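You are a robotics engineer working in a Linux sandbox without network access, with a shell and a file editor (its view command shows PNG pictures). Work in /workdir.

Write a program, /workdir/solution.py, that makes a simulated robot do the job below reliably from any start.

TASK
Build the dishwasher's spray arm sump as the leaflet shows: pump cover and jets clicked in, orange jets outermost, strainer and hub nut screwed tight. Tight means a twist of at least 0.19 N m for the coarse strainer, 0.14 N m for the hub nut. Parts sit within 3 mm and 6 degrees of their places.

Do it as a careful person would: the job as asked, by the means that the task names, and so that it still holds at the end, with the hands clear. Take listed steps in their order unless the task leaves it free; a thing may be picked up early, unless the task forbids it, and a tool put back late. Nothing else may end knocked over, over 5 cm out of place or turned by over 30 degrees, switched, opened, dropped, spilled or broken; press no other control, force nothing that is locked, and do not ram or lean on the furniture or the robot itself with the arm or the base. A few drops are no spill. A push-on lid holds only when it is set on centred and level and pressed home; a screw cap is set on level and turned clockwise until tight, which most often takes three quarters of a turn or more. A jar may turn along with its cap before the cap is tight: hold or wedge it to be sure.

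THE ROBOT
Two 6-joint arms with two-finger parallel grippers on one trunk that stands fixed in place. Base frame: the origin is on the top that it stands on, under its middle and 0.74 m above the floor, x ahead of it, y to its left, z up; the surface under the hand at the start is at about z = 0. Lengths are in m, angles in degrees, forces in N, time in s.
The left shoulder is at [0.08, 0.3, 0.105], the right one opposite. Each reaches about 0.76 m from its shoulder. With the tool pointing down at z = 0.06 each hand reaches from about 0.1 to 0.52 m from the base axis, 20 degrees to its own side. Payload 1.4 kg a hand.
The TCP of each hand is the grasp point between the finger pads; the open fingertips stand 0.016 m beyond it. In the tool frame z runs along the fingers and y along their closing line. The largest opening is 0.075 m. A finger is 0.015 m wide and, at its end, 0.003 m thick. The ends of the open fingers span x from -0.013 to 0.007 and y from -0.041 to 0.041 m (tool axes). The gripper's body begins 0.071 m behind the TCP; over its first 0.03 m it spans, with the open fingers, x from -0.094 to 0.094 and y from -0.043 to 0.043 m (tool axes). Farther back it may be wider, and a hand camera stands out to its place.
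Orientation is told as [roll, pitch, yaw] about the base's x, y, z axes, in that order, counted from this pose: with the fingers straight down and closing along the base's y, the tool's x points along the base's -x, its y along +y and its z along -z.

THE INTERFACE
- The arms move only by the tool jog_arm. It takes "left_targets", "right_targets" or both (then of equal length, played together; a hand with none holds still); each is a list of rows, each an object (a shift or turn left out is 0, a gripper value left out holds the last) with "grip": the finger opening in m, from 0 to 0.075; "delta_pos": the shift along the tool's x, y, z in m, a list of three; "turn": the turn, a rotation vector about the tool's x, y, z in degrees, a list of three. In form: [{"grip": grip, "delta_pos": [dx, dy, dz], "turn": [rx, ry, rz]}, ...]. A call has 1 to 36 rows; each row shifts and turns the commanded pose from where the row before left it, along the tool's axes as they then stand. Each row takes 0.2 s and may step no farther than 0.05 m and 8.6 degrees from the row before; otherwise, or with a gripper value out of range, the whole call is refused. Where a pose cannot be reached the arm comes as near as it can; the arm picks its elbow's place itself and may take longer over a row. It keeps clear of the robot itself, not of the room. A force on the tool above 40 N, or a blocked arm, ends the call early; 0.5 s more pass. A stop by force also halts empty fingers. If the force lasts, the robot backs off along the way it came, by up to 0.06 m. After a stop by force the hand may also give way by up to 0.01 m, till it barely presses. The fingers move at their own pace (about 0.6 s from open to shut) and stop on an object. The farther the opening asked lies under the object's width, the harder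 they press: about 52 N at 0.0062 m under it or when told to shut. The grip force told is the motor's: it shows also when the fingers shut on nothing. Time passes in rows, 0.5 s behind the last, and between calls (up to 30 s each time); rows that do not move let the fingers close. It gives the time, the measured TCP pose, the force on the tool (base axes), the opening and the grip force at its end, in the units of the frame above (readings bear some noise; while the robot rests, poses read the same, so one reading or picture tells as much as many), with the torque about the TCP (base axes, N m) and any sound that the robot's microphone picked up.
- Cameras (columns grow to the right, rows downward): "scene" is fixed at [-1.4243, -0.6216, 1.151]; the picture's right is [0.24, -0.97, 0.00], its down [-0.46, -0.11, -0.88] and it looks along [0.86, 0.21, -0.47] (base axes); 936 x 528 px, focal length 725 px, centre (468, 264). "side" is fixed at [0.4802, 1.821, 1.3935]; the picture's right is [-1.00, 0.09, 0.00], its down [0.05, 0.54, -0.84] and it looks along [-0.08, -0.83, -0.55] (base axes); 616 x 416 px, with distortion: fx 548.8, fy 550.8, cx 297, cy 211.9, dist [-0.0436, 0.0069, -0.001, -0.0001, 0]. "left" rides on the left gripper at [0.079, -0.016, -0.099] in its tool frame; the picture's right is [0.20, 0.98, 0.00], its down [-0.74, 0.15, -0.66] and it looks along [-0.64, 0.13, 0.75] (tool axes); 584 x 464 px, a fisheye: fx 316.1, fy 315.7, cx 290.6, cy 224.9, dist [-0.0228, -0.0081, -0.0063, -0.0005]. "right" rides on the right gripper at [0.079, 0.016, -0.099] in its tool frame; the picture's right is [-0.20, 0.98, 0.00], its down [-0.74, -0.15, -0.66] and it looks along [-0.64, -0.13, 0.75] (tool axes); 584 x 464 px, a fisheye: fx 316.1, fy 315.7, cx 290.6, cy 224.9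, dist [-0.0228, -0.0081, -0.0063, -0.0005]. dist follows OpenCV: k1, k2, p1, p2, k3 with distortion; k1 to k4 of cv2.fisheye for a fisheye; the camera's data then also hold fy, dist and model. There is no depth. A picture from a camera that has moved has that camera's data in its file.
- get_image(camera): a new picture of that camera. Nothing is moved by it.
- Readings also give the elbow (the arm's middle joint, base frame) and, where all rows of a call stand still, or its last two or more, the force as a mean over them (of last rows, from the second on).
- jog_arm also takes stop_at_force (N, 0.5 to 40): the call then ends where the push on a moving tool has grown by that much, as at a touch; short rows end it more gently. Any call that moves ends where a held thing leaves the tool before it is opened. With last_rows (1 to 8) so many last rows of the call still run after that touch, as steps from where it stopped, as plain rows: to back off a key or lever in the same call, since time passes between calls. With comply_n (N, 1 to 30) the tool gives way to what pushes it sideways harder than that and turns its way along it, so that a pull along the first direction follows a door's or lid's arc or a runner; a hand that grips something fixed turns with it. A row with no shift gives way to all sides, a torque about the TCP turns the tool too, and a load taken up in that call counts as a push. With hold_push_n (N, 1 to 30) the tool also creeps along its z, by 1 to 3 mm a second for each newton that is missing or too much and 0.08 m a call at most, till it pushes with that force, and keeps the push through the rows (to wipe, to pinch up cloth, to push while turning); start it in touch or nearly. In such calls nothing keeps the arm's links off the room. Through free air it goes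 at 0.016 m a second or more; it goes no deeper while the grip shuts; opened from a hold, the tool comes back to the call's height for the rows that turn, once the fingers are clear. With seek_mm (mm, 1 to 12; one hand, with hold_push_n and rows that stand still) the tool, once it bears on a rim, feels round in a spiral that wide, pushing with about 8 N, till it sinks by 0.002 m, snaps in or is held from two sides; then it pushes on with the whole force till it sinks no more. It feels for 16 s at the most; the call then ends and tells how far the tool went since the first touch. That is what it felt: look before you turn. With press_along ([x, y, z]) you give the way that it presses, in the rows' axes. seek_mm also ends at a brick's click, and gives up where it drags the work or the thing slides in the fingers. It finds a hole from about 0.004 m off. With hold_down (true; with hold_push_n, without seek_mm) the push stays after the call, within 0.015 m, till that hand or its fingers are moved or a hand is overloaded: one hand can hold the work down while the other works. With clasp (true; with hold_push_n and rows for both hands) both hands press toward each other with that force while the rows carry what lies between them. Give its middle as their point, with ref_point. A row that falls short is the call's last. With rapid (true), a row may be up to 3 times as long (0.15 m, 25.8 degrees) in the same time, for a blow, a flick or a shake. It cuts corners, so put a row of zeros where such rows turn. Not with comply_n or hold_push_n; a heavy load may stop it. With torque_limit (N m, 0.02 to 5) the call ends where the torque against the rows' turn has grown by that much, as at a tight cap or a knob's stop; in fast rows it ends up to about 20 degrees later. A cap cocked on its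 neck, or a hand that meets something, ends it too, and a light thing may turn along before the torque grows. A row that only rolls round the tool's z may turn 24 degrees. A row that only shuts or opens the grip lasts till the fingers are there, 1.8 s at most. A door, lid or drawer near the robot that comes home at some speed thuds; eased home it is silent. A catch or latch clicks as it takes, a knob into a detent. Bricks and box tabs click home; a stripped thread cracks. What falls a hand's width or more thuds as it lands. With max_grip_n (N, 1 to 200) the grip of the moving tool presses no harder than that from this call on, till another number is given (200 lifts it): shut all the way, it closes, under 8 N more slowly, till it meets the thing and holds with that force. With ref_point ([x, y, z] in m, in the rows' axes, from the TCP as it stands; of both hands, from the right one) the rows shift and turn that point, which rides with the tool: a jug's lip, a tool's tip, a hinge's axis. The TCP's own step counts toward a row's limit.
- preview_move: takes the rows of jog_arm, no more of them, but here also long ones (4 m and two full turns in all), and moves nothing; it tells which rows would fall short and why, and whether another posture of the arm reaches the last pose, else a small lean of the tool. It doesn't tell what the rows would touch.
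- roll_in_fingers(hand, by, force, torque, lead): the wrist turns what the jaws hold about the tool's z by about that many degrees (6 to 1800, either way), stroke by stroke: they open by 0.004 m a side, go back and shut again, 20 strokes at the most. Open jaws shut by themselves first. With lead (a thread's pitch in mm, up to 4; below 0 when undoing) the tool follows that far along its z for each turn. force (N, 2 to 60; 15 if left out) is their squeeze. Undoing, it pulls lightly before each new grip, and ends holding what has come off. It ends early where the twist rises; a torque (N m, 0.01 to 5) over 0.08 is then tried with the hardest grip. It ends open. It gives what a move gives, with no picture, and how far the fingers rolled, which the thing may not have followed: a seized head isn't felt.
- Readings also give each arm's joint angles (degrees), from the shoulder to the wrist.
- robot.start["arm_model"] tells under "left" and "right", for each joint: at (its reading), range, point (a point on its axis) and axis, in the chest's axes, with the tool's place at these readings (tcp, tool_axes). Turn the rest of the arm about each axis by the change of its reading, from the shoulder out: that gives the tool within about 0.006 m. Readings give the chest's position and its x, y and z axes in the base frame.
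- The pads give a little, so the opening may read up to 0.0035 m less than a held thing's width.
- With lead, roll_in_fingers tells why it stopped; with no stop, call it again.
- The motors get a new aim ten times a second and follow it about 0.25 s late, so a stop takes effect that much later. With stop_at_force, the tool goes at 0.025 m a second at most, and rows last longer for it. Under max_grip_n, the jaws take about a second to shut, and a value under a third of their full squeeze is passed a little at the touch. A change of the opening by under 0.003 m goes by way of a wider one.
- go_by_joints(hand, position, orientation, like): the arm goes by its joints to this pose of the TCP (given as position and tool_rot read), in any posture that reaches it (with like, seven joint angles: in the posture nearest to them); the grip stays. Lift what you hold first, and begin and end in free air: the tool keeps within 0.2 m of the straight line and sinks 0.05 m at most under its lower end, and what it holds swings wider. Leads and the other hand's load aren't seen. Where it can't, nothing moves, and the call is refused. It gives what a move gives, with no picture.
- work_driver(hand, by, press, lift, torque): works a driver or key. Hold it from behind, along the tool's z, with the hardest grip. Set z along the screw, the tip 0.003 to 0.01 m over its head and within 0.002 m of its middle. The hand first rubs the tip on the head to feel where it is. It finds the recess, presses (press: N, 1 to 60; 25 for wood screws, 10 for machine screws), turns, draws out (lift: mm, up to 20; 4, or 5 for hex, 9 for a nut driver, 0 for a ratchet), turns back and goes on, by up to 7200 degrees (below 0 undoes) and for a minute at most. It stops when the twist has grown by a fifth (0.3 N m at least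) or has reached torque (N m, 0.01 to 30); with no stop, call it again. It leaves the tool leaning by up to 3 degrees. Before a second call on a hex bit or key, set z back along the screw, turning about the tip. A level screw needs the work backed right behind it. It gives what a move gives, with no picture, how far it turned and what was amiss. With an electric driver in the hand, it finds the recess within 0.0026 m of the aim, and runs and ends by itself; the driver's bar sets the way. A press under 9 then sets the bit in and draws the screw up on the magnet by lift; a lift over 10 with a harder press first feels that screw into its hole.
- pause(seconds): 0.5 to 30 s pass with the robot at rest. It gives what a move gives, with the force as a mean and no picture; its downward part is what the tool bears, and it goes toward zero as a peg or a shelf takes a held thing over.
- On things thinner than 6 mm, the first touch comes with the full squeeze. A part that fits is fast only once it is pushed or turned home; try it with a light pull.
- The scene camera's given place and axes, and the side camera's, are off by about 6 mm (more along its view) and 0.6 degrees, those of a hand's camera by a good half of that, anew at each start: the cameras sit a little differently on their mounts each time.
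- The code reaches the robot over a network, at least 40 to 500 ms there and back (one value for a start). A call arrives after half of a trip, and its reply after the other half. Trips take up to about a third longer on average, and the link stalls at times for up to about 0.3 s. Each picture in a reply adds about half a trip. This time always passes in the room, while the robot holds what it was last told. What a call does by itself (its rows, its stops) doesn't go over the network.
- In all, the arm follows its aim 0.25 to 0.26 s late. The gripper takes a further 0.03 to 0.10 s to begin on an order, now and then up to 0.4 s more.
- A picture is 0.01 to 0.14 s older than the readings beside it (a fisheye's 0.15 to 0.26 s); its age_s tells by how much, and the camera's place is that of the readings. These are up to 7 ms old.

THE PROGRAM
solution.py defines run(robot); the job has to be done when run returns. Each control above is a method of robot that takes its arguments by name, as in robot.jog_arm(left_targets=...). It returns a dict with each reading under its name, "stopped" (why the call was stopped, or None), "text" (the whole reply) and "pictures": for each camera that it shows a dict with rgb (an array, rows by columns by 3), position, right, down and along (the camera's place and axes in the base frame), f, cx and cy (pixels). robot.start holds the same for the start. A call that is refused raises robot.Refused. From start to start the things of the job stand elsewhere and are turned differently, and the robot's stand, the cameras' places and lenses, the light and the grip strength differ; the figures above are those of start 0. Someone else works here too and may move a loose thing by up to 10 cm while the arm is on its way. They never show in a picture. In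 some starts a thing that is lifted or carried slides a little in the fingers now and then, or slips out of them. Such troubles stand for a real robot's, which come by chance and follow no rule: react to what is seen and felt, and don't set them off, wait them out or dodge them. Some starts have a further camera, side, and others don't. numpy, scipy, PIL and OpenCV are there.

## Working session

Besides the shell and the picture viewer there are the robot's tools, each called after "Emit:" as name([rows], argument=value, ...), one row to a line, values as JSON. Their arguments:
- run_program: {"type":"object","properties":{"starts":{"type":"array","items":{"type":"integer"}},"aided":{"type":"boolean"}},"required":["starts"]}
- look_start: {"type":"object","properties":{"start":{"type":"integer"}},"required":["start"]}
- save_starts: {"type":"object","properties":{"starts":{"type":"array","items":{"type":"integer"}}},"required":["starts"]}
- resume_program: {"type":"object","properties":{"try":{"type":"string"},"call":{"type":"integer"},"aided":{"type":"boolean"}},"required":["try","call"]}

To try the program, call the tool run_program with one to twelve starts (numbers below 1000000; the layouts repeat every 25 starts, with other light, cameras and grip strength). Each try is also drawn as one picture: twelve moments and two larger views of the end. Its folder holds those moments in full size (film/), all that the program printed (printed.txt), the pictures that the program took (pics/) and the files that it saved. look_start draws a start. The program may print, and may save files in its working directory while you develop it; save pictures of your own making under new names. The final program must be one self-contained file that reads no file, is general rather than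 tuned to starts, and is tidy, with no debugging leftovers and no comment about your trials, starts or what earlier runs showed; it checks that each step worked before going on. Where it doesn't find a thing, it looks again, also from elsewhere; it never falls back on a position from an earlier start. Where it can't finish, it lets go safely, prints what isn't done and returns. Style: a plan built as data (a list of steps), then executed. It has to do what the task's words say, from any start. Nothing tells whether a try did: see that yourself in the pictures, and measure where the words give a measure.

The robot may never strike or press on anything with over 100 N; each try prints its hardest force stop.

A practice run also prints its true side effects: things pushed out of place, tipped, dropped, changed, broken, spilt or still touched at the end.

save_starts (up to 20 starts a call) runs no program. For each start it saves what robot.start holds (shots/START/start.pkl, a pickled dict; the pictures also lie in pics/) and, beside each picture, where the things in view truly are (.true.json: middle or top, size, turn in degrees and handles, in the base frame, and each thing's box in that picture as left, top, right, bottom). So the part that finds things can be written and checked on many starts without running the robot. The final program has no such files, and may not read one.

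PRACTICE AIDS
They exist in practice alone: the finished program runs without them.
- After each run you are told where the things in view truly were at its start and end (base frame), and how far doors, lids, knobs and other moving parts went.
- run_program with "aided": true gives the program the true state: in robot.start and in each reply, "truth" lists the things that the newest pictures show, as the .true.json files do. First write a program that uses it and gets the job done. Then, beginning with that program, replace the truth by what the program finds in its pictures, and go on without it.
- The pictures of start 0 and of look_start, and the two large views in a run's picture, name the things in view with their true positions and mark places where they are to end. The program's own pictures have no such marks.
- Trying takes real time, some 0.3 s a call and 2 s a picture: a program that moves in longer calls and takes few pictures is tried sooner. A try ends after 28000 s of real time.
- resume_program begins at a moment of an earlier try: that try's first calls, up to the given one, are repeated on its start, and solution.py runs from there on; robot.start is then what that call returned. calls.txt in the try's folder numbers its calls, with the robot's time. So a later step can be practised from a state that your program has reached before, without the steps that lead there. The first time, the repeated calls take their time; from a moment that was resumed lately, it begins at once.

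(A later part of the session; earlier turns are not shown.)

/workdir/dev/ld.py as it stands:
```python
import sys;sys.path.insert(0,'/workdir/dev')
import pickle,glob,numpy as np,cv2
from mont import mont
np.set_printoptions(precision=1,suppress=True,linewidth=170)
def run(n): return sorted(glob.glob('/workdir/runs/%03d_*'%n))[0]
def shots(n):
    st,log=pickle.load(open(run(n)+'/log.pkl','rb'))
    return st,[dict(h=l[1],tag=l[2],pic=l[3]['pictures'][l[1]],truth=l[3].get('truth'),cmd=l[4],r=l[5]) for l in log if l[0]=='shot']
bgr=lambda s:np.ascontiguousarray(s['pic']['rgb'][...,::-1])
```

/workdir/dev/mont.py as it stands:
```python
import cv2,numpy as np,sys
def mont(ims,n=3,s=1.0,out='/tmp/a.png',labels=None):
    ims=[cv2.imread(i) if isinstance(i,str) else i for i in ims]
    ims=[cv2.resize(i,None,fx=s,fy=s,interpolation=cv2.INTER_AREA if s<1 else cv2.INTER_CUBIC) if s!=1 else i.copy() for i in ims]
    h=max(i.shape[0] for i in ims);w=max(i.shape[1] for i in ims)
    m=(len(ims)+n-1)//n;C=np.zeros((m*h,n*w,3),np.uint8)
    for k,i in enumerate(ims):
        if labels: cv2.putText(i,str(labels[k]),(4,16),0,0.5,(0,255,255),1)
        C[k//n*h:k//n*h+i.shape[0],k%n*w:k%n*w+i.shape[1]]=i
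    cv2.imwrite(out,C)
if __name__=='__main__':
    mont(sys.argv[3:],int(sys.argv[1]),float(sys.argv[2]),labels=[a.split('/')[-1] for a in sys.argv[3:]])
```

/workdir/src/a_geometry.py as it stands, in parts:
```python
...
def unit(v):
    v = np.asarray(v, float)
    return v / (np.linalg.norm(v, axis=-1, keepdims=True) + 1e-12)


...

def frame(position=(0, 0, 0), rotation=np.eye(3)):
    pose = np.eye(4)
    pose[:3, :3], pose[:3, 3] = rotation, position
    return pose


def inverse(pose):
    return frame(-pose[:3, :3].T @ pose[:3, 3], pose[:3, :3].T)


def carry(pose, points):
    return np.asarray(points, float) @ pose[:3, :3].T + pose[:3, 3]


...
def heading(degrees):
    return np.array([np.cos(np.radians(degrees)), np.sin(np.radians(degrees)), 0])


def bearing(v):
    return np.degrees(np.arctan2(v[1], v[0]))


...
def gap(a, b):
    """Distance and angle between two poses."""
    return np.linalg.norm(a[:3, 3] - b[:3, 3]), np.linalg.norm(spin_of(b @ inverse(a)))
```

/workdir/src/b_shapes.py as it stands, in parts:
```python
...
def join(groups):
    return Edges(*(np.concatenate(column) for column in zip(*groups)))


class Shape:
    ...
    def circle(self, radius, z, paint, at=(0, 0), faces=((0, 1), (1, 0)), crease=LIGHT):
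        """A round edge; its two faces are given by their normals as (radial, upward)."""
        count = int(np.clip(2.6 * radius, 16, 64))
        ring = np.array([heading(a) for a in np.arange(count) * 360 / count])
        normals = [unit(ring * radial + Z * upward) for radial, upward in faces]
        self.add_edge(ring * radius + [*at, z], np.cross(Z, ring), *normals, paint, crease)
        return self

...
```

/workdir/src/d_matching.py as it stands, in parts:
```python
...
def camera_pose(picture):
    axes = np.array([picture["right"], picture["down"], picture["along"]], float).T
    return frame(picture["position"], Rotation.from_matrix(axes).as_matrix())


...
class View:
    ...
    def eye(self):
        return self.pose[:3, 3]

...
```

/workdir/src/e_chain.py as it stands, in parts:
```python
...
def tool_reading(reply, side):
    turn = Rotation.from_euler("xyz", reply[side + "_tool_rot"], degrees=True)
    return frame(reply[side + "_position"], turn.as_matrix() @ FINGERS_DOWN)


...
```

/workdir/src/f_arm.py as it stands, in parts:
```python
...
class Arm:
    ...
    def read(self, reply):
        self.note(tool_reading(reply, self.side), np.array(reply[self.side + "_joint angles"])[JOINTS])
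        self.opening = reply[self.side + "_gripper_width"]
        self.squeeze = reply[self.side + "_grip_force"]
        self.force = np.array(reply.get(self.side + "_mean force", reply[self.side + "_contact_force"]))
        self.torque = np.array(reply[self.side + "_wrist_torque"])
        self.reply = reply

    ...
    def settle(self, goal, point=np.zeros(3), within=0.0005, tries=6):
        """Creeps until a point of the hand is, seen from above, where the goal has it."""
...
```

View /tmp/a.png

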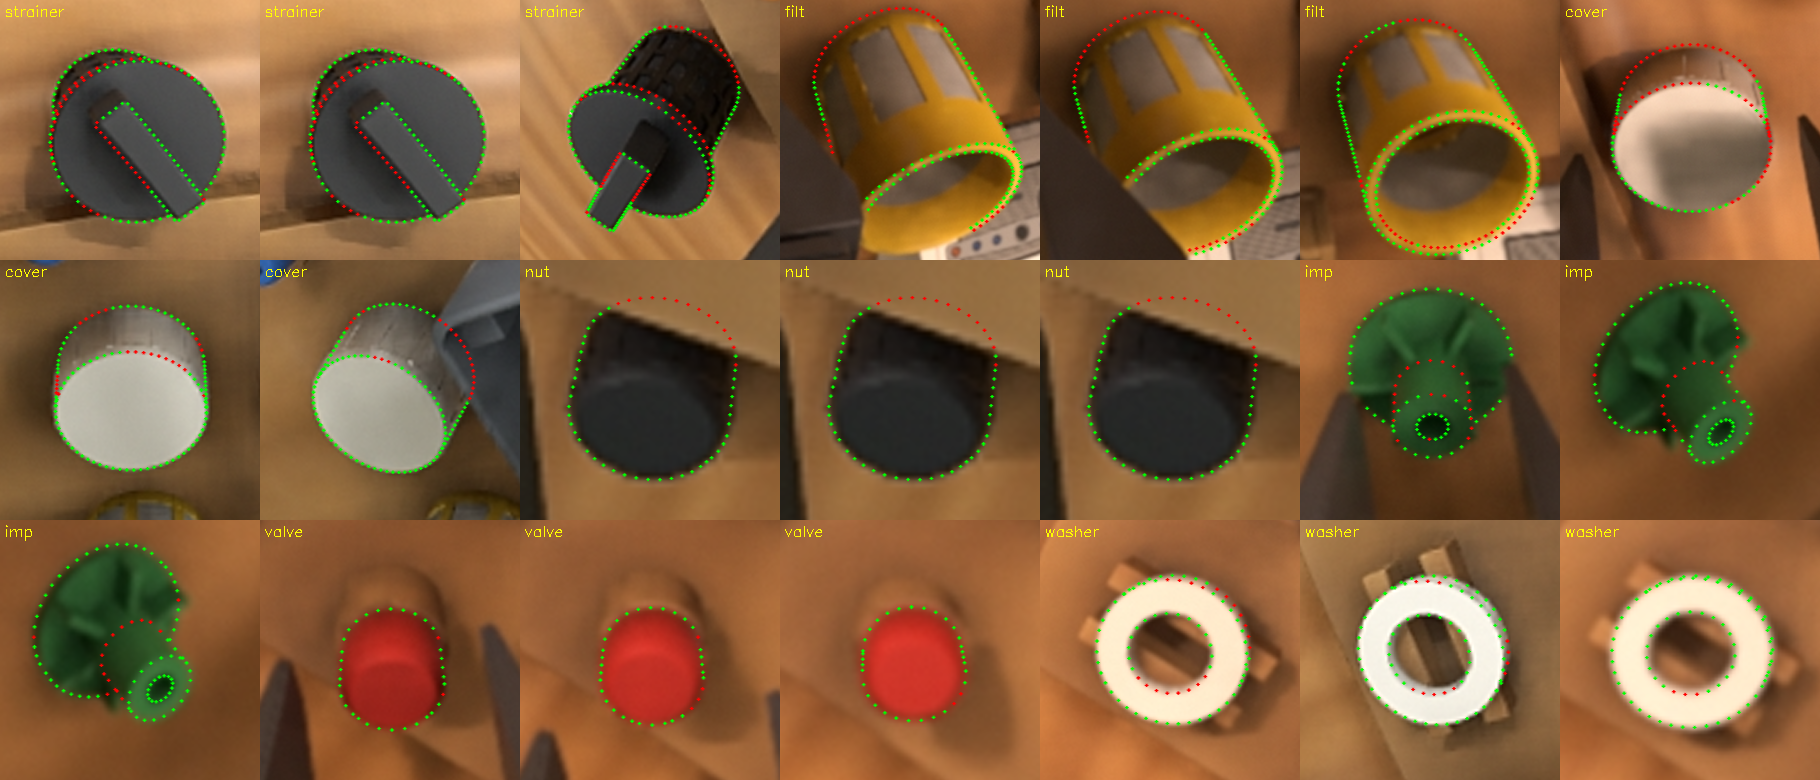

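```bash
cd /workdir/dev
cat > /tmp/s4.py <<'E'
from fit import *
import json
np.set_printoptions(precision=4,suppress=True,linewidth=170)
for s in (0,5):
  st=pickle.load(open(f'/workdir/shots/{s}/start.pkl','rb'))
  m=st['arm_model']['right'];print(st['chest position'])
  for k,v in m.items(): print(k,np.array(v) if not isinstance(v,str) else v)
def truths(s):
    T={}
    for f in glob.glob(f'/workdir/shots/{s}/pics/*.true.json'):
        d=json.load(open(f))
        for t in (d if isinstance(d,list) else d['things']): T[t['name']]=t
    return T
for s in range(24):
    T=truths(s);print(s,'  '.join('%s(%d,%d,%d y%d t%d)'%(k.split()[-1][:3],*(np.array(T[k]['centre'])*1000),T[k]['yaw'],T[k]['tilt']) if k in T else k.split()[-1][:3]+'?' for k in('pump impeller','pump cover','coarse strainer','hub nut','new spray arm')))
E
./py /tmp/s4.py
```

```text
[-0.0, -0.0, 0.1048]
at [-62.4   22.48   0.    79.6   78.26  90.55 -61.37]
range [[-148.  173.]
 [ -88.  118.]
 [   0.    0.]
 [   2.  175.]
 [ -88.   88.]
 [   2.  178.]
 [-118.  118.]]
point [[ 0.06   -0.3    -0.0409]
 [ 0.0693 -0.3177  0.    ]
 [ 0.0693 -0.3177  0.    ]
 [ 0.1161 -0.4072  0.244 ]
 [ 0.2329 -0.6306  0.2514]
 [ 0.2509 -0.6652  0.1771]
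 [ 0.2322 -0.6302  0.1421]]
axis [[ 0.      0.      1.    ]
 [ 0.8862  0.4633  0.    ]
 [ 0.      0.      0.    ]
 [ 0.8862  0.4633  0.    ]
 [ 0.8862  0.4633  0.    ]
 [-0.4633  0.8862  0.0059]
 [-0.0113  0.0008 -0.9999]]
slides [False False False False False False False]
tcp [ 0.1868 -0.6293  0.0116]
tool_axes [[-0.9998  0.0179  0.0113]
 [ 0.0179  0.9998  0.0006]
 [-0.0113  0.0008 -0.9999]]
[0.0, 0.0, 0.1052]
at [-62.45  22.36   0.    79.73  78.54  90.56 -61.2 ]
range [[-148.  173.]
 [ -88.  118.]
 [   0.    0.]
 [   2.  175.]
 [ -88.   88.]
 [   2.  178.]
 [-118.  118.]]
point [[ 0.06   -0.3    -0.0409]
 [ 0.0693 -0.3177  0.    ]
 [ 0.0693 -0.3177  0.    ]
 [ 0.1157 -0.4068  0.2442]
 [ 0.2324 -0.6303  0.2515]
 [ 0.2502 -0.6646  0.1771]
 [ 0.2315 -0.6294  0.1422]]
axis [[ 0.      0.      1.    ]
 [ 0.8866  0.4626  0.    ]
 [ 0.      0.      0.    ]
 [ 0.8866  0.4626  0.    ]
 [ 0.8866  0.4626  0.    ]
 [-0.4626  0.8865  0.0112]
 [-0.0139  0.0054 -0.9999]]
slides [False False False False False False False]
tcp [ 0.1857 -0.6277  0.0118]
tool_axes [[-0.9997  0.0217  0.014 ]
 [ 0.0217  0.9998  0.0051]
 [-0.0139  0.0054 -0.9999]]
0 imp(449,-573,12 y-71 t0)  cov(391,-345,32 y-90 t0)  str(452,-438,49 y76 t0)  nut(282,-263,29 y88 t0)  arm(178,-159,8 y92 t0)
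1 imp(432,-427,30 y22 t0)  cov(188,-217,14 y115 t0)  str(492,-608,26 y156 t83)  nut(165,-515,11 y80 t180)  arm(273,-170,26 y-90 t0)
2 imp(414,-580,12 y160 t0)  cov(404,-507,32 y-101 t0)  str(401,-424,49 y-111 t0)  nut(204,-529,11 y79 t0)  arm(179,-204,8 y81 t0)
3 imp(179,-459,12 y-124 t0)  cov(401,-398,32 y-175 t0)  str(189,-328,31 y-159 t0)  nut(445,-503,29 y-153 t0)  arm(216,-111,25 y-125 t10)
4 imp(207,-422,20 y83 t40)  cov(391,-345,32 y-90 t0)  str(497,-600,27 y-175 t83)  nut(444,-439,29 y-137 t0)  arm(239,-124,26 y57 t0)
5 imp(464,-564,12 y-113 t0)  cov(194,-160,14 y83 t0)  str(436,-464,49 y-24 t0)  nut(176,-467,11 y16 t0)  arm(292,-158,26 y86 t0)
6 imp(293,-183,30 y-91 t0)  cov(300,-272,32 y-103 t0)  str(472,-498,49 y-36 t0)  nut(178,-535,11 y27 t0)  arm(185,-247,8 y-87 t0)
7 imp(404,-334,30 y122 t0)  cov(441,-578,14 y7 t0)  str(478,-460,49 y-90 t0)  nut(205,-380,11 y154 t0)  arm(241,-166,26 y-94 t0)
8 imp(482,-562,12 y46 t120)  cov(403,-380,32 y-98 t0)  str(383,-513,49 y-21 t0)  nut(201,-412,11 y59 t0)  arm(186,-142,19 y104 t12)
9 imp(491,-427,30 y7 t0)  cov(391,-345,32 y-90 t0)  str(187,-449,31 y31 t0)  nut(425,-548,11 y-46 t0)  arm(198,-142,21 y109 t12)
10 imp(398,-425,30 y-90 t0)  cov(382,-497,32 y-173 t0)  str(491,-589,26 y-164 t83)  nut(198,-412,11 y15 t0)  arm(179,-157,8 y94 t0)
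11 imp(190,-384,12 y-113 t0)  cov(296,-168,32 y168 t0)  str(475,-551,31 y-49 t0)  nut(388,-514,29 y171 t0)  arm(185,-157,8 y88 t0)
12 imp(382,-551,12 y-2 t0)  cov(272,-195,32 y-90 t0)  str(262,-284,49 y-163 t0)  nut(201,-447,11 y42 t0)  arm(176,-180,8 y84 t0)
13 imp(380,-454,30 y39 t0)  cov(391,-345,32 y-90 t0)  str(441,-604,26 y-148 t83)  nut(360,-554,16 y174 t90)  arm(191,-181,8 y-88 t0)
14 imp(207,-459,20 y107 t43)  cov(391,-345,32 y-90 t0)  str(454,-561,31 y167 t0)  nut(432,-433,29 y114 t0)  arm(196,-82,22 y116 t10)
15 imp(209,-314,20 y148 t49)  cov(180,-376,14 y-174 t0)  str(453,-567,31 y2 t0)  nut(447,-490,29 y95 t0)  arm(273,-170,26 y-90 t0)
16 imp(203,-239,20 y132 t33)  cov(389,-414,32 y100 t0)  str(490,-502,49 y-168 t0)  nut(204,-520,11 y-49 t0)  arm(273,-170,26 y-90 t0)
17 imp(427,-579,12 y-70 t0)  cov(170,-213,14 y-11 t0)  str(424,-460,49 y-100 t0)  nut(197,-495,16 y67 t90)  arm(273,-170,26 y-90 t0)
18 imp(183,-508,12 y16 t0)  cov(487,-558,14 y-54 t0)  str(478,-460,49 y-90 t0)  nut(152,-297,11 y-94 t180)  arm(196,-50,23 y136 t7)
19 imp(406,-558,12 y27 t0)  cov(408,-363,32 y12 t0)  str(478,-460,49 y-90 t0)  nut(369,-481,29 y7 t0)  arm(208,-70,23 y114 t12)
20 imp(202,-533,12 y78 t0)  cov(408,-410,32 y174 t0)  str(432,-596,27 y-2 t83)  nut(180,-410,11 y-131 t0)  arm(250,-184,26 y106 t0)
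21 imp(295,-300,30 y103 t0)  cov(300,-88,32 y101 t0)  str(478,-460,49 y-90 t0)  nut(269,-206,29 y-91 t0)  arm(170,-226,8 y-101 t0)
22 imp(195,-506,12 y164 t0)  cov(196,-358,23 y49 t21)  str(454,-466,49 y-115 t0)  nut(416,-571,11 y112 t0)  arm(204,-158,22 y111 t12)
23 imp(179,-474,12 y-124 t0)  cov(380,-500,32 y-12 t0)  str(478,-460,49 y-90 t0)  nut(165,-385,11 y-22 t0)  arm(217,-182,25 y118 t12)
```

```bash
cd /workdir/dev; ./py mont.py 2 1 ../runs/007_start1/film/0{2,4,9}*.png ../runs/007_start1/film/10*.png; ./py -c "
import cv2;print(cv2.imread('/tmp/a.png').shape)"
```

```text
(800, 1280, 3)
```

View /tmp/a.png

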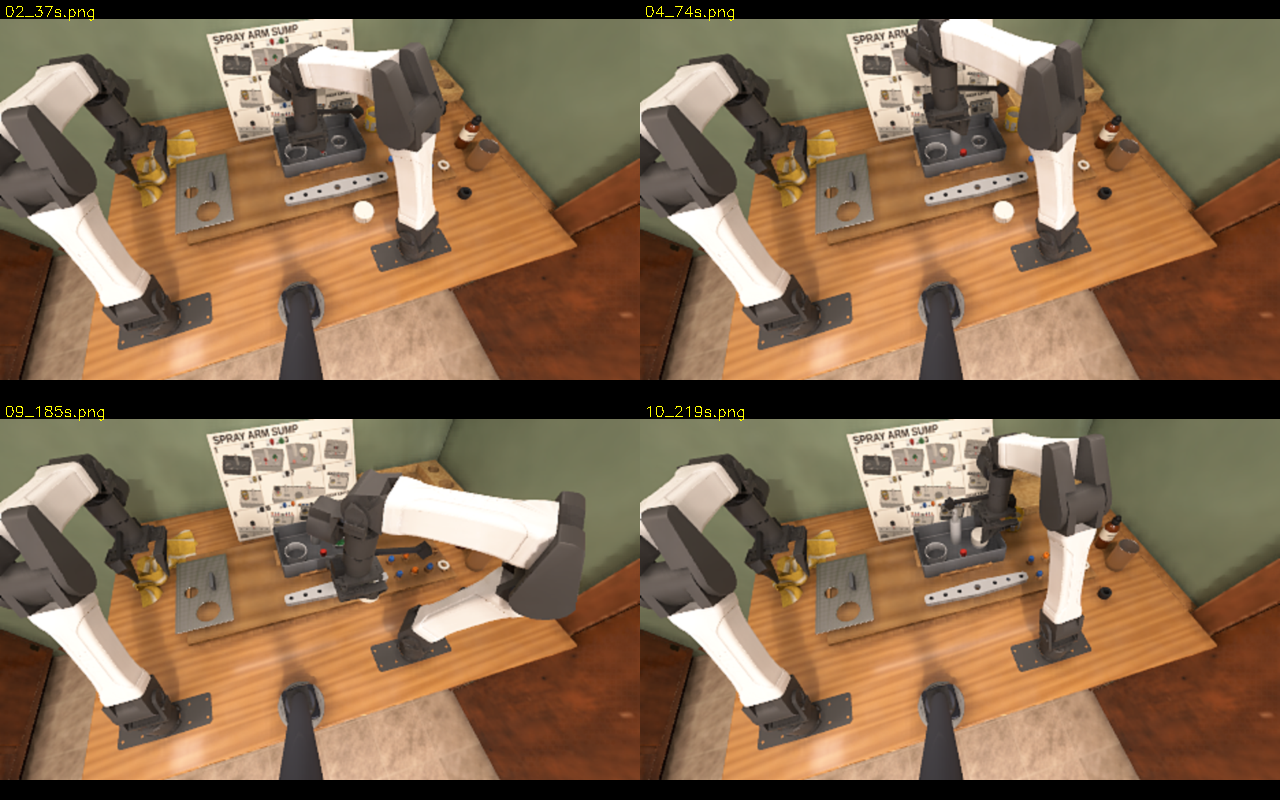

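```bash
cd /workdir/dev; cat > /tmp/s5.py <<'E'
from fit import *
from e_chain import *
ims=[];lab=[]
def proj(pic,P):
    T=camera_pose(pic);p=carry(inverse(T),P)
    if pic.get('dist') is not None and len(pic['dist'])==5:
        K=np.array([[pic['f'],0,pic['cx']],[0,pic.get('fy',pic['f']),pic['cy']],[0,0,1.]])
        return cv2.projectPoints(p.reshape(-1,1,3),np.zeros(3),np.zeros(3),K,np.array(pic['dist'],float))[0].reshape(-1,2)
    return np.array([pic['cx'],pic['cy']])+pic['f']*p[:,:2]/p[:,2:]
C=[]
for s in range(24):
    st=pickle.load(open(f'/workdir/shots/{s}/start.pkl','rb'))
    for cam in('scene','side'):
        if cam not in st['pictures']: continue
        pic=st['pictures'][cam]
        for h in('left','right'):
            T=tool_reading(st,h);d=np.linalg.norm(T[:3,3]-pic['position']);sc=pic['f']/d
            u=proj(pic,carry(T,[[-.02,0,-.1]]))[0];H,W=pic['rgb'].shape[:2]
            if 30<u[0]<W-30 and 30<u[1]<H-30: C.append((sc,s,cam,h,pic,T,u))
C.sort(key=lambda c:-c[0])
for sc,s,cam,h,pic,T,u in C[:12]:
    r=sc*.2;k=200/r;M=np.array([[k,0,200-k*u[0]],[0,k,200-k*u[1]]])
    im=cv2.warpAffine((255*(pic['rgb'][...,::-1]/255.)**.6).astype(np.uint8),M,(400,400),flags=cv2.INTER_CUBIC)
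    for p,c in(([0,0,.016],(0,0,255)),([.079,.016 if h=='right' else -.016,-.099],(0,255,0)),([-.044,0,-.1655],(255,0,0)),([-.044,0,-.07],(255,255,0))):
        q=proj(pic,carry(T,[p]))[0]*k+M[:,2];cv2.circle(im,tuple(q.astype(int)),3,c,-1)
    ims.append(im);lab.append('%d %s %s %.0f'%(s,cam,h,sc))
mont(ims,4,1,labels=lab)
E
./py /tmp/s5.py
```

```text
(no output)
```

View /tmp/a.png

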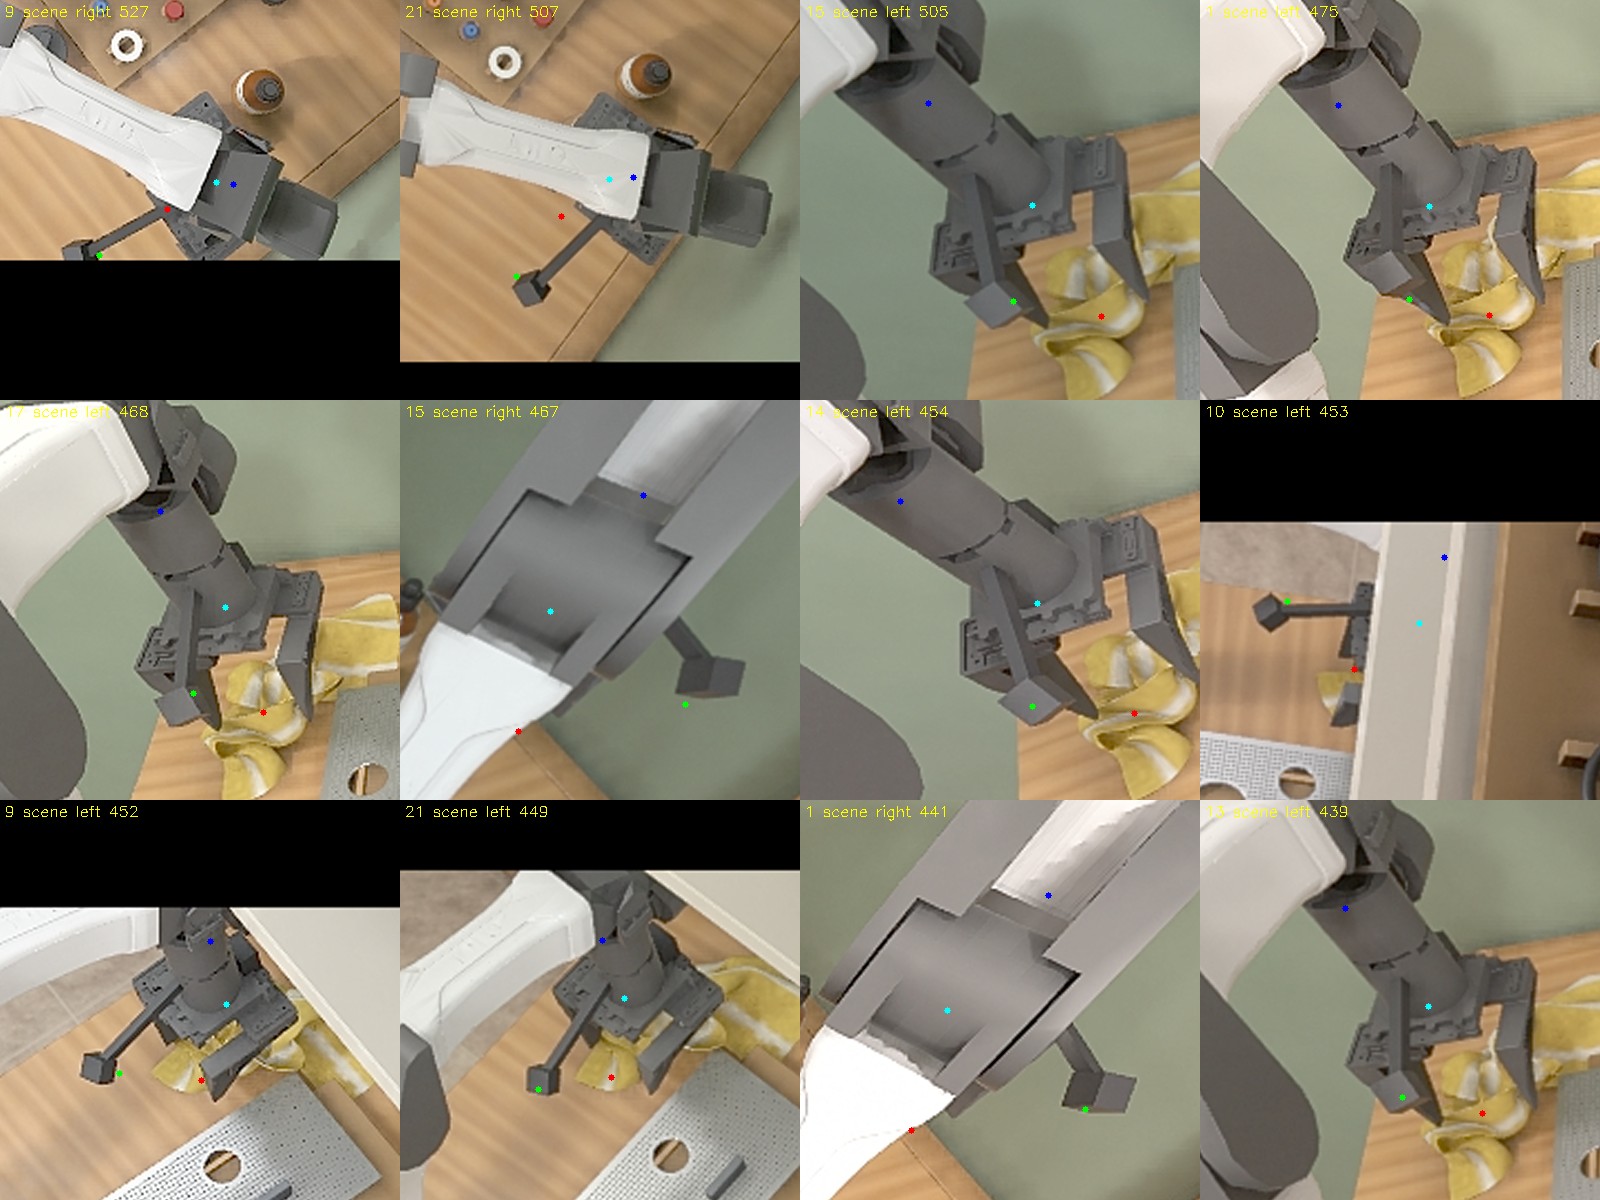

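```bash
cd /workdir; sed -n '28,62p;90,125p' runs/007_start1/dev.txt | cut -c1-190; head -5 runs/007_start1/calls.txt | cut -c1-200
```

```text
    c25 r t34 [395.5 -160.6 136.0] w19.1 g13 F [-4.7 -3.3 -2.2] Tz 0.09 lag [0.6 0.4 -0.0 -0.6 0.5 1.2]  
look 26 valve over 0.73 440.99 moved [-0.6 0.8 -0.1] [-0.2 0.0 0.3] resid [0.0 0.1 0.0]
    c27 r t36 [388.5 -163.5 93.5] w19.1 g13 F [5.7 3.8 1.1] Tz 0.05 lag [-0.2 -1.6 0.7 -1.3 -0.7 0.7]  
look 28 valve h1 0.68 368.10 moved [-1.0 -0.5 -0.6] [-0.2 0.2 0.0] resid [0.0 0.0 0.0]
    c29 r t37 [391.2 -162.1 86.3] w19.1 g13 F [5.7 4.4 2.0] Tz -0.06 lag [-0.5 -0.8 0.6 -0.5 -0.9 -0.8]  
    c30 r t38 [390.4 -162.5 85.7] w19.1 g13 F [4.4 3.2 0.4] Tz 0.07 lag [-0.7 -0.8 0.4 -0.4 -1.0 0.7]  
    c31 r t40 [391.0 -162.8 85.7] w19.1 g13 F [2.6 2.9 -0.5] Tz -0.06 lag [-0.6 -0.8 0.4 -0.5 -0.8 -0.9]  
look 32 valve h2 0.66 347.80 moved [0.1 0.3 0.4] [-0.0 -0.1 -0.1] resid [0.0 0.1 -0.0]
True err [0.5 0.2 0.1]
    c33 r t41 [390.0 -163.1 85.9] w19.1 g13 F [-4.6 -2.0 -1.9] Tz -0.05 lag [-0.6 1.6 -1.5 0.8 -0.7 -0.6]  
    c34 r t42 [390.7 -162.8 88.4] w19.1 g13 F [-5.9 -2.3 -2.7] Tz -0.08 lag [-0.5 1.8 -1.2 0.4 -0.8 -1.2]  
    c35 r t44 [391.9 -162.5 88.7] w19.1 g13 F [-3.8 -1.6 -0.4] Tz -0.07 lag [-0.5 2.0 -1.0 0.3 -0.8 -1.2]  
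    c36 r t45 [391.4 -163.0 88.0] w19.1 g13 F [-4.5 -3.0 -1.0] Tz 0.06 lag [-0.5 2.3 -1.0 0.3 -0.8 0.6]  
    c37 r t46 [390.8 -163.2 84.8] w19.1 g13 F [-4.9 -3.3 -1.1] Tz 0.08 lag [-0.5 2.1 -1.0 0.3 -0.9 0.1]  
    c38 r t47 [390.5 -163.3 84.6] w19.1 g13 F [-6.4 -2.7 -1.8] Tz 0.07 lag [-0.4 2.1 -1.2 0.4 -0.9 0.4]  
    c39 r t48 [390.3 -163.2 84.7] w19.1 g13 F [-5.1 -3.4 -1.9] Tz 0.04 lag [-0.4 2.0 -1.4 0.3 -0.9 0.1]  
look 40 valve h2 0.66 346.30 moved [-0.8 -0.8 0.2] [-0.1 0.2 -0.0] resid [0.0 -0.0 0.0]
False err [-0.8 -1.0 -1.2]
    c41 r t49 [389.7 -164.0 84.5] w19.1 g13 F [-5.4 -2.1 -2.1] Tz 0.00 lag [-0.4 2.1 -1.7 0.4 -1.0 0.1]  
    c42 r t50 [393.8 -161.6 87.3] w19.1 g14 F [-4.1 -1.2 -1.3] Tz -0.06 lag [-0.4 1.8 -1.0 0.3 -1.0 -0.9]  
    c43 r t52 [392.9 -162.0 87.1] w19.1 g13 F [-5.1 -2.6 -0.9] Tz -0.03 lag [-0.4 2.0 -1.1 0.7 -1.0 -0.7]  
    c44 r t53 [391.4 -162.8 87.2] w19.1 g13 F [-4.6 -2.0 -1.5] Tz -0.05 lag [-0.4 2.1 -1.0 0.6 -1.0 -0.8]  
    c45 r t54 [390.1 -164.2 82.1] w19.1 g13 F [6.2 3.5 0.5] Tz -0.09 lag [0.2 -1.0 0.9 -1.0 0.6 -0.9]  
dz 22.00 [-1.2 -1.4 22.1]
    c46 r t56 [389.4 -163.4 76.5] w19.1 g12 F [0.4 -1.1 1.3] Tz -0.01 lag [0.2 1.1 0.4 -0.7 0.5 -0.9]  
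dz 18.00 [-1.9 -0.7 16.5]
    c47 r t57 [389.9 -162.5 74.2] w19.1 g13 F [1.5 1.3 2.9] Tz -0.09 lag [-0.3 1.3 0.6 -0.8 -0.7 -0.9]  
dz 14.00 [-1.2 0.2 14.2]
    c48 r t58 [390.1 -162.8 72.2] w19.1 g13 F [-0.5 1.1 1.8] Tz 0.00 lag [-0.5 1.4 0.9 -1.1 -0.9 -0.9]  
dz 10.00 [-1.1 -0.0 12.2]
    c49 r t60 [390.1 -163.5 68.7] w19.1 g13 F [0.1 0.8 2.4] Tz -0.05 lag [-0.5 1.5 0.8 -1.1 -0.8 -0.9]  
dz 6.00 [-1.1 -0.7 8.7]
    c50 r t62 [390.5 -163.9 66.1] w19.1 g13 F [-0.3 1.7 1.4] Tz -0.03 lag [-0.4 1.8 0.9 -1.2 -0.9 -0.8]  
dz 2.00 [-0.6 -1.1 6.1]
    c51 r t64 [389.8 -164.2 64.2] w19.1 g14 F [1.3 1.7 6.2] Tz 0.04 lag [-0.3 1.8 1.2 -1.8 -0.8 0.7]  
    c75 r t92 [431.9 -426.8 49.3] w29.8 g0 F [-2.5 1.0 2.2] Tz 0.03 lag [-0.3 1.1 0.8 -0.7 0.8 0.9]  
look 76 impeller at 0.45 41.35 moved [0.0 0.0 0.0] [0.0 0.0 0.0] resid [0.8 -0.6 0.1]
    c77 r t94 [431.7 -427.2 49.2] w13.4 g14 F [-1.6 0.7 1.7] Tz -0.02 lag [-0.2 1.1 0.8 -0.8 0.6 0.6] {'max_grip_n': 15} 
look 78 impeller gripped 0.42 38.03 moved [0.0 0.0 0.0] [0.0 0.0 0.0] resid [0.5 -0.4 -0.1]
err [-0.4 -0.2 -0.8]
    c79 r t97 [430.6 -427.5 63.3] w13.4 g14 F [-1.2 -0.1 -3.0] Tz -0.04 lag [0.1 -1.4 -1.7 1.3 0.6 -0.7]  
look 80 impeller lifted 0.49 55.23 moved [0.0 0.0 0.0] [0.0 0.0 0.0] resid [0.1 -0.4 -1.9]
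    c81 r t99 [431.7 -425.7 146.4] w13.4 g14 F [-0.3 -0.7 -2.6] Tz 0.07 lag [0.2 -1.5 -0.7 0.7 0.7 0.7]  
look 82 impeller up 0.71 232.83 moved [0.0 0.2 -1.0] [0.0 0.1 -0.1] resid [-0.1 0.1 0.0]
    c83 r t103 [328.0 -249.7 155.7] w13.4 g14 F [4.1 -0.4 2.1] Tz 0.05 lag [0.1 -0.6 0.2 -0.3 -0.5 1.0]  
look 84 impeller via 0.73 511.21 moved [0.5 -0.0 0.4] [0.0 -0.1 0.0] resid [0.1 -0.0 0.0]
    c85 r t106 [436.3 -228.4 136.5] w13.4 g14 F [-7.6 -1.3 -2.9] Tz 0.04 lag [0.4 1.5 -1.4 1.0 -0.8 0.5]  
look 86 impeller over 0.72 495.34 moved [1.6 0.7 0.9] [0.0 -0.3 -0.3] resid [0.1 -0.0 -0.0]
    c87 r t108 [437.4 -227.8 95.9] w13.4 g14 F [-1.4 0.5 1.5] Tz -0.08 lag [-0.1 0.6 2.3 -1.6 -0.7 -0.5]  
look 88 impeller h1 0.67 446.34 moved [-0.4 -0.1 0.8] [-0.1 0.1 -0.1] resid [0.1 -0.0 -0.0]
    c89 r t110 [435.5 -228.1 75.7] w13.4 g14 F [6.3 0.9 1.0] Tz -0.03 lag [-0.5 -1.3 0.1 -0.2 -0.9 -0.7]  
    c90 r t111 [435.6 -227.9 75.6] w13.4 g14 F [5.9 1.0 0.2] Tz 0.07 lag [-0.4 -1.8 0.8 -0.8 -0.9 0.6]  
    c91 r t112 [436.4 -228.4 80.0] w13.4 g14 F [5.6 1.3 0.0] Tz 0.03 lag [-0.3 -1.8 1.0 -0.9 -0.8 0.6]  
    c92 r t113 [436.4 -228.4 81.0] w13.4 g14 F [7.1 0.9 1.3] Tz -0.05 lag [-0.4 -1.6 0.9 -0.9 -1.0 -1.1]  
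    c93 r t114 [436.5 -228.3 81.1] w13.4 g14 F [6.5 0.4 0.1] Tz 0.05 lag [-0.4 -1.6 1.0 -0.9 -1.1 0.7]  
    c94 r t115 [436.5 -228.2 80.9] w13.4 g15 F [7.6 0.3 0.6] Tz 0.05 lag [-0.4 -1.6 1.2 -1.1 -1.1 0.5]  
    c95 r t116 [435.3 -228.5 79.8] w13.4 g14 F [7.3 1.8 1.2] Tz 0.03 lag [-0.2 -1.6 1.0 -1.0 -1.1 0.6]  
look 96 impeller h2 0.66 425.81 moved [0.4 -0.1 -0.8] [-0.0 -0.0 -0.1] resid [-0.0 -0.0 0.0]
False err [-1.2 -0.4 -1.4]
    c97 r t118 [436.0 -229.2 83.3] w13.4 g14 F [-6.8 -0.4 -2.4] Tz -0.10 lag [0.1 1.4 -0.6 0.3 0.3 -0.9]  
    c98 r t119 [435.1 -229.1 79.9] w13.4 g14 F [-6.3 -0.6 -0.7] Tz -0.08 lag [0.5 1.2 -1.0 0.7 0.6 -0.7]  
    c99 r t120 [436.3 -228.9 80.3] w13.4 g14 F [-7.0 -0.8 -3.0] Tz -0.05 lag [0.7 1.2 -0.9 0.5 0.6 -0.5]  
    c100 r t121 [436.8 -228.7 80.5] w13.4 g15 F [-6.8 -1.6 -1.7] Tz 0.06 lag [0.7 1.0 -0.6 0.3 0.6 0.7]  
    c101 r t122 [436.4 -227.1 80.4] w13.4 g15 F [-6.0 -0.8 -1.6] Tz -0.04 lag [0.5 1.0 -0.6 0.4 0.5 -1.0]  
    c102 r t123 [436.5 -227.3 80.4] w13.4 g15 F [-5.6 -0.2 -1.1] Tz -0.04 lag [0.5 1.0 -0.5 0.3 0.6 -0.9]  
    c103 r t124 [436.4 -227.4 80.5] w13.4 g15 F [-5.2 -0.9 -0.6] Tz -0.04 lag [0.5 0.9 -0.4 0.2 0.8 -0.6]  
look 104 impeller h2 0.67 430.43 moved [0.6 -0.1 0.6] [-0.0 -0.2 -0.0] resid [-0.0 -0.0 0.0]
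False err [-0.1 0.4 0.7]
    c105 r t126 [436.8 -228.1 80.8] w13.4 g15 F [-4.1 -0.4 -1.3] Tz 0.09 lag [0.5 1.1 -0.4 0.3 0.8 0.9]  
    c106 r t127 [437.4 -227.8 80.5] w13.4 g15 F [-5.5 -2.3 -0.9] Tz 0.04 lag [0.5 1.1 -0.5 0.6 0.7 0.5]  
    c107 r t128 [437.6 -228.6 79.4] w13.4 g14 F [-5.6 -1.0 -0.5] Tz 0.08 lag [0.5 1.0 -0.4 0.7 0.4 0.4]  
1 1.6 s jog_arm
2 3.9 s jog_arm
3 4.0 s get_image
4 6.5 s jog_arm
5 6.6 s get_image
```

```bash
cd /workdir; mkdir -p old && cp -r src old/src1 && cp dev/t1.py old/
cat > src/e_chain.py <<'E'
from d_matching import *  # DEV


# ---------------------------------------------------------------- kinematics

JOINTS = [0, 1, 3, 4, 5, 6]
FINGERS_DOWN = np.diag([-1.0, 1, -1])


def tool_reading(reply, side):
    turn = Rotation.from_euler("xyz", reply[side + "_tool_rot"], degrees=True)
    return frame(reply[side + "_position"], turn.as_matrix() @ FINGERS_DOWN)


class Chain:
    """An arm's six joints in degrees: facing, shoulder, elbow and the wrist's pitch, side, roll."""

    def __init__(self, model, chest):
        points = np.array(model["point"])[JOINTS] + chest
        axes = unit(np.array(model["axis"])[JOINTS])
        tool_axes = Rotation.from_matrix(np.array(model["tool_axes"]).T).as_matrix()
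        tool = frame(np.add(model["tcp"], chest), tool_axes)
        points[4] = points[5] + axes[5] * ((points[4] - points[5]) @ axes[5])
        self.base, self.wrist = points[0] * [1, 1, 0], carry(inverse(tool), points[4])
        self.shoulder = np.array([np.hypot(*(points[1] - points[0])[:2]), points[1, 2]])
        self.links = np.linalg.norm(np.diff(points[1:5], axis=0), axis=1)
        self.home = self.solve(tool)
        sense = np.sign((self.posture(self.home)[2] * axes).sum(1))
        travel = np.array(model["range"])[JOINTS].T - np.array(model["at"])[JOINTS]
        self.low, self.high = np.sort(self.home + sense * travel, axis=0)
        self.low[2] = max(self.low[2], 8)

    def posture(self, joints):
        """The tool's pose, and a point on each joint's axis with its direction."""
        facing, side, roll = joints[..., 0], joints[..., 4], joints[..., 5]
        slopes = np.cumsum(joints[..., 1:4], axis=-1)
        out, across = heading(facing), heading(facing + 90)
        point = self.base + out * self.shoulder[0] + Z * self.shoulder[1]
        points = [self.base + 0 * out, point]
        for length, slope in zip(self.links, np.radians(np.moveaxis(slopes, -1, 0))[..., None]):
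            points.append(points[-1] + length * (out * np.sin(slope) + Z * np.cos(slope)))
        pitched = about(2, facing) @ about(1, slopes[..., 2] - 180)
        rotation = pitched @ about(0, side) @ about(2, roll) @ FINGERS_DOWN
        axes = [Z + 0 * out, across, across, across, pitched[..., 0], -rotation[..., 2]]
        pose = frame(points[-1] - rotation @ self.wrist, rotation)
        return pose, np.stack([*points, points[-1]], axis=-2), np.stack(axes, axis=-2)

    def pose(self, joints):
        return self.posture(joints)[0]

    def solve(self, pose):
        """The joints for a pose, whatever their limits."""
        wrist = pose[..., :3, :3] @ self.wrist + pose[..., :3, 3] - self.base
        facing = bearing(wrist)
        turn = about(2, -facing) @ pose[..., :3, :3] @ FINGERS_DOWN
        pitch = np.arctan2(turn[..., 0, 2], turn[..., 2, 2])
        side = -np.arcsin(np.clip(turn[..., 1, 2], -1, 1))
        roll = np.arctan2(turn[..., 1, 0], turn[..., 1, 1])
        upper, fore, last = self.links
        out = np.hypot(wrist[..., 0], wrist[..., 1]) + last * np.sin(pitch) - self.shoulder[0]
        up = wrist[..., 2] + last * np.cos(pitch) - self.shoulder[1]
        cosine = (out ** 2 + up ** 2 - upper ** 2 - fore ** 2) / (2 * upper * fore)
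        bend = np.arccos(np.clip(cosine, -1, 1))
        slope = np.arctan2(out, up) - np.arctan2(fore * np.sin(bend), upper + fore * np.cos(bend))
        rest = np.degrees([slope, bend, pitch + np.pi - slope - bend, side, roll])
        return np.stack([facing, *rest], axis=-1)

    def slack(self, pose):
        """How many degrees the joints for a pose stay within their limits."""
        joints = self.solve(pose)
        return np.minimum(joints - self.low, self.high - joints).min(-1)
E
python - <<'E'
import re
p='/workdir/src/a_geometry.py';s=open(p).read()
s=s.replace('''def frame(position=(0, 0, 0), rotation=np.eye(3)):
    pose = np.eye(4)
    pose[:3, :3], pose[:3, 3] = rotation, position
    return pose
''','''def about(axis, degrees):
    """Rotation matrices about the x, y or z axis, told as 0, 1 or 2."""
    angle, first, second = np.radians(degrees), (axis + 1) % 3, (axis + 2) % 3
    matrix = np.zeros(np.shape(angle) + (3, 3))
    matrix[..., axis, axis] = 1
    matrix[..., first, first] = matrix[..., second, second] = np.cos(angle)
    matrix[..., second, first], matrix[..., first, second] = np.sin(angle), -np.sin(angle)
    return matrix


def frame(position=(0, 0, 0), rotation=np.eye(3)):
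    batch = np.broadcast_shapes(np.shape(position)[:-1], np.shape(rotation)[:-2])
    pose = np.zeros(batch + (4, 4))
    pose[..., :3, :3], pose[..., :3, 3], pose[..., 3, 3] = rotation, position, 1
    return pose
''')
s=s.replace('''    return np.array([np.cos(np.radians(degrees)), np.sin(np.radians(degrees)), 0])''','''    return about(2, degrees)[..., 0]''')
s=s.replace('''np.arctan2(v[1], v[0])''','''np.arctan2(v[..., 1], v[..., 0])''')
open(p,'w').write(s)
p='/workdir/src/b_shapes.py';s=open(p).read()
s=s.replace("ring = np.array([heading(a) for a in np.arange(count) * 360 / count])","ring = heading(np.arange(count) * 360 / count)")
open(p,'w').write(s)
E
cat > /tmp/s6.py <<'E'
from fit import *
from e_chain import *
import importlib.util,time
sp=importlib.util.spec_from_file_location('oc','/workdir/old/src1/e_chain.py');oc=importlib.util.module_from_spec(sp);sp.loader.exec_module(oc)
np.set_printoptions(precision=3,suppress=True)
for s in(0,7):
  st=pickle.load(open(f'/workdir/shots/{s}/start.pkl','rb'))
  for h in('left','right'):
    c=Chain(st['arm_model'][h],st['chest position']);o=oc.Chain(st['arm_model'][h],st['chest position'])
    print(c.home,c.low,c.high,c.wrist,c.links,c.shoulder)
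    q=np.random.uniform(c.low+3,c.high-3,(1000,6));q[:,1]=np.random.uniform(-30,80,1000);q[:,2]=np.random.uniform(10,110,1000);q[:,3]=np.random.uniform(0,80,1000)
    t=time.time();T=c.pose(q);q2=c.solve(T);print('t',time.time()-t,np.percentile(np.abs(q2-q).max(1),[50,90]))
    print(max(gap(o.pose(o.home+(a-c.home)*[1,1,1,1,-1,-1]),c.pose(a))[0] for a in q[:100])*1000)
t=time.time()
for i in range(100): c.solve(c.pose(q[i]))
print((time.time()-t)*10,'ms')
E
dev/py /tmp/s6.py
```

```text
[-0.529 25.097 62.86  92.61  -0.749  0.841] [-173.009  -88.013    8.     -74.25   -87.999 -117.989] [147.991 117.987 161.26  101.75   88.001 118.011] [-0.044 -0.    -0.166] [0.264 0.252 0.074] [0.02  0.105]
t 0.0012097358703613281 [0. 0.]
1258.3943778485718
[-62.406  22.479  65.842  92.019  -0.552  61.378] [-148.006  -88.001    8.     -74.241  -88.002 -117.992] [172.994 117.999 161.242 101.759  87.998 118.008] [-0.044 -0.    -0.166] [0.264 0.252 0.074] [0.02  0.105]
t 0.0010967254638671875 [0. 0.]
0.0785569066985988
[-0.567 25.259 62.623 92.615 -0.818  1.01 ] [-172.997  -87.981    8.     -74.215  -87.998 -118.   ] [148.003 118.019 161.193 101.785  88.002 118.   ] [-0.044  0.    -0.166] [0.264 0.252 0.074] [0.02  0.105]
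t 0.0010716915130615234 [0. 0.]
1327.2936741652286
[-62.482  22.491  65.78   91.698  -0.423  61.267] [-147.992  -87.999    8.     -74.252  -88.003 -118.003] [173.008 118.001 161.24  101.748  87.997 117.997] [-0.044 -0.    -0.166] [0.264 0.252 0.074] [0.02  0.105]
t 0.0010113716125488281 [0. 0.]
0.10918503426218262
0.08796453475952148 ms
```

```bash
cd /workdir; sed -i 's/(a-c.home)\*\[1,1,1,1,-1,-1\]/(a-c.home)*np.sign((c.posture(c.home)[2]*o.axes).sum(1))/' /tmp/s6.py; dev/py /tmp/s6.py | grep -v '^\[' ; ls src old
```

```text
t 0.0012314319610595703 [0. 0.]
0.05405833462738116
t 0.0011446475982666016 [0. 0.]
0.07409472294297706
t 0.0011172294616699219 [0. 0.]
0.08913206961748817
t 0.0010709762573242188 [0. 0.]
0.10854607379182626
0.09220600128173828 ms
old:
src1
t1.py

src:
__pycache__
a_geometry.py
b_shapes.py
c_gripper.py
d_matching.py
devlog.py
e_chain.py
f_arm.py
g_parts.py
```

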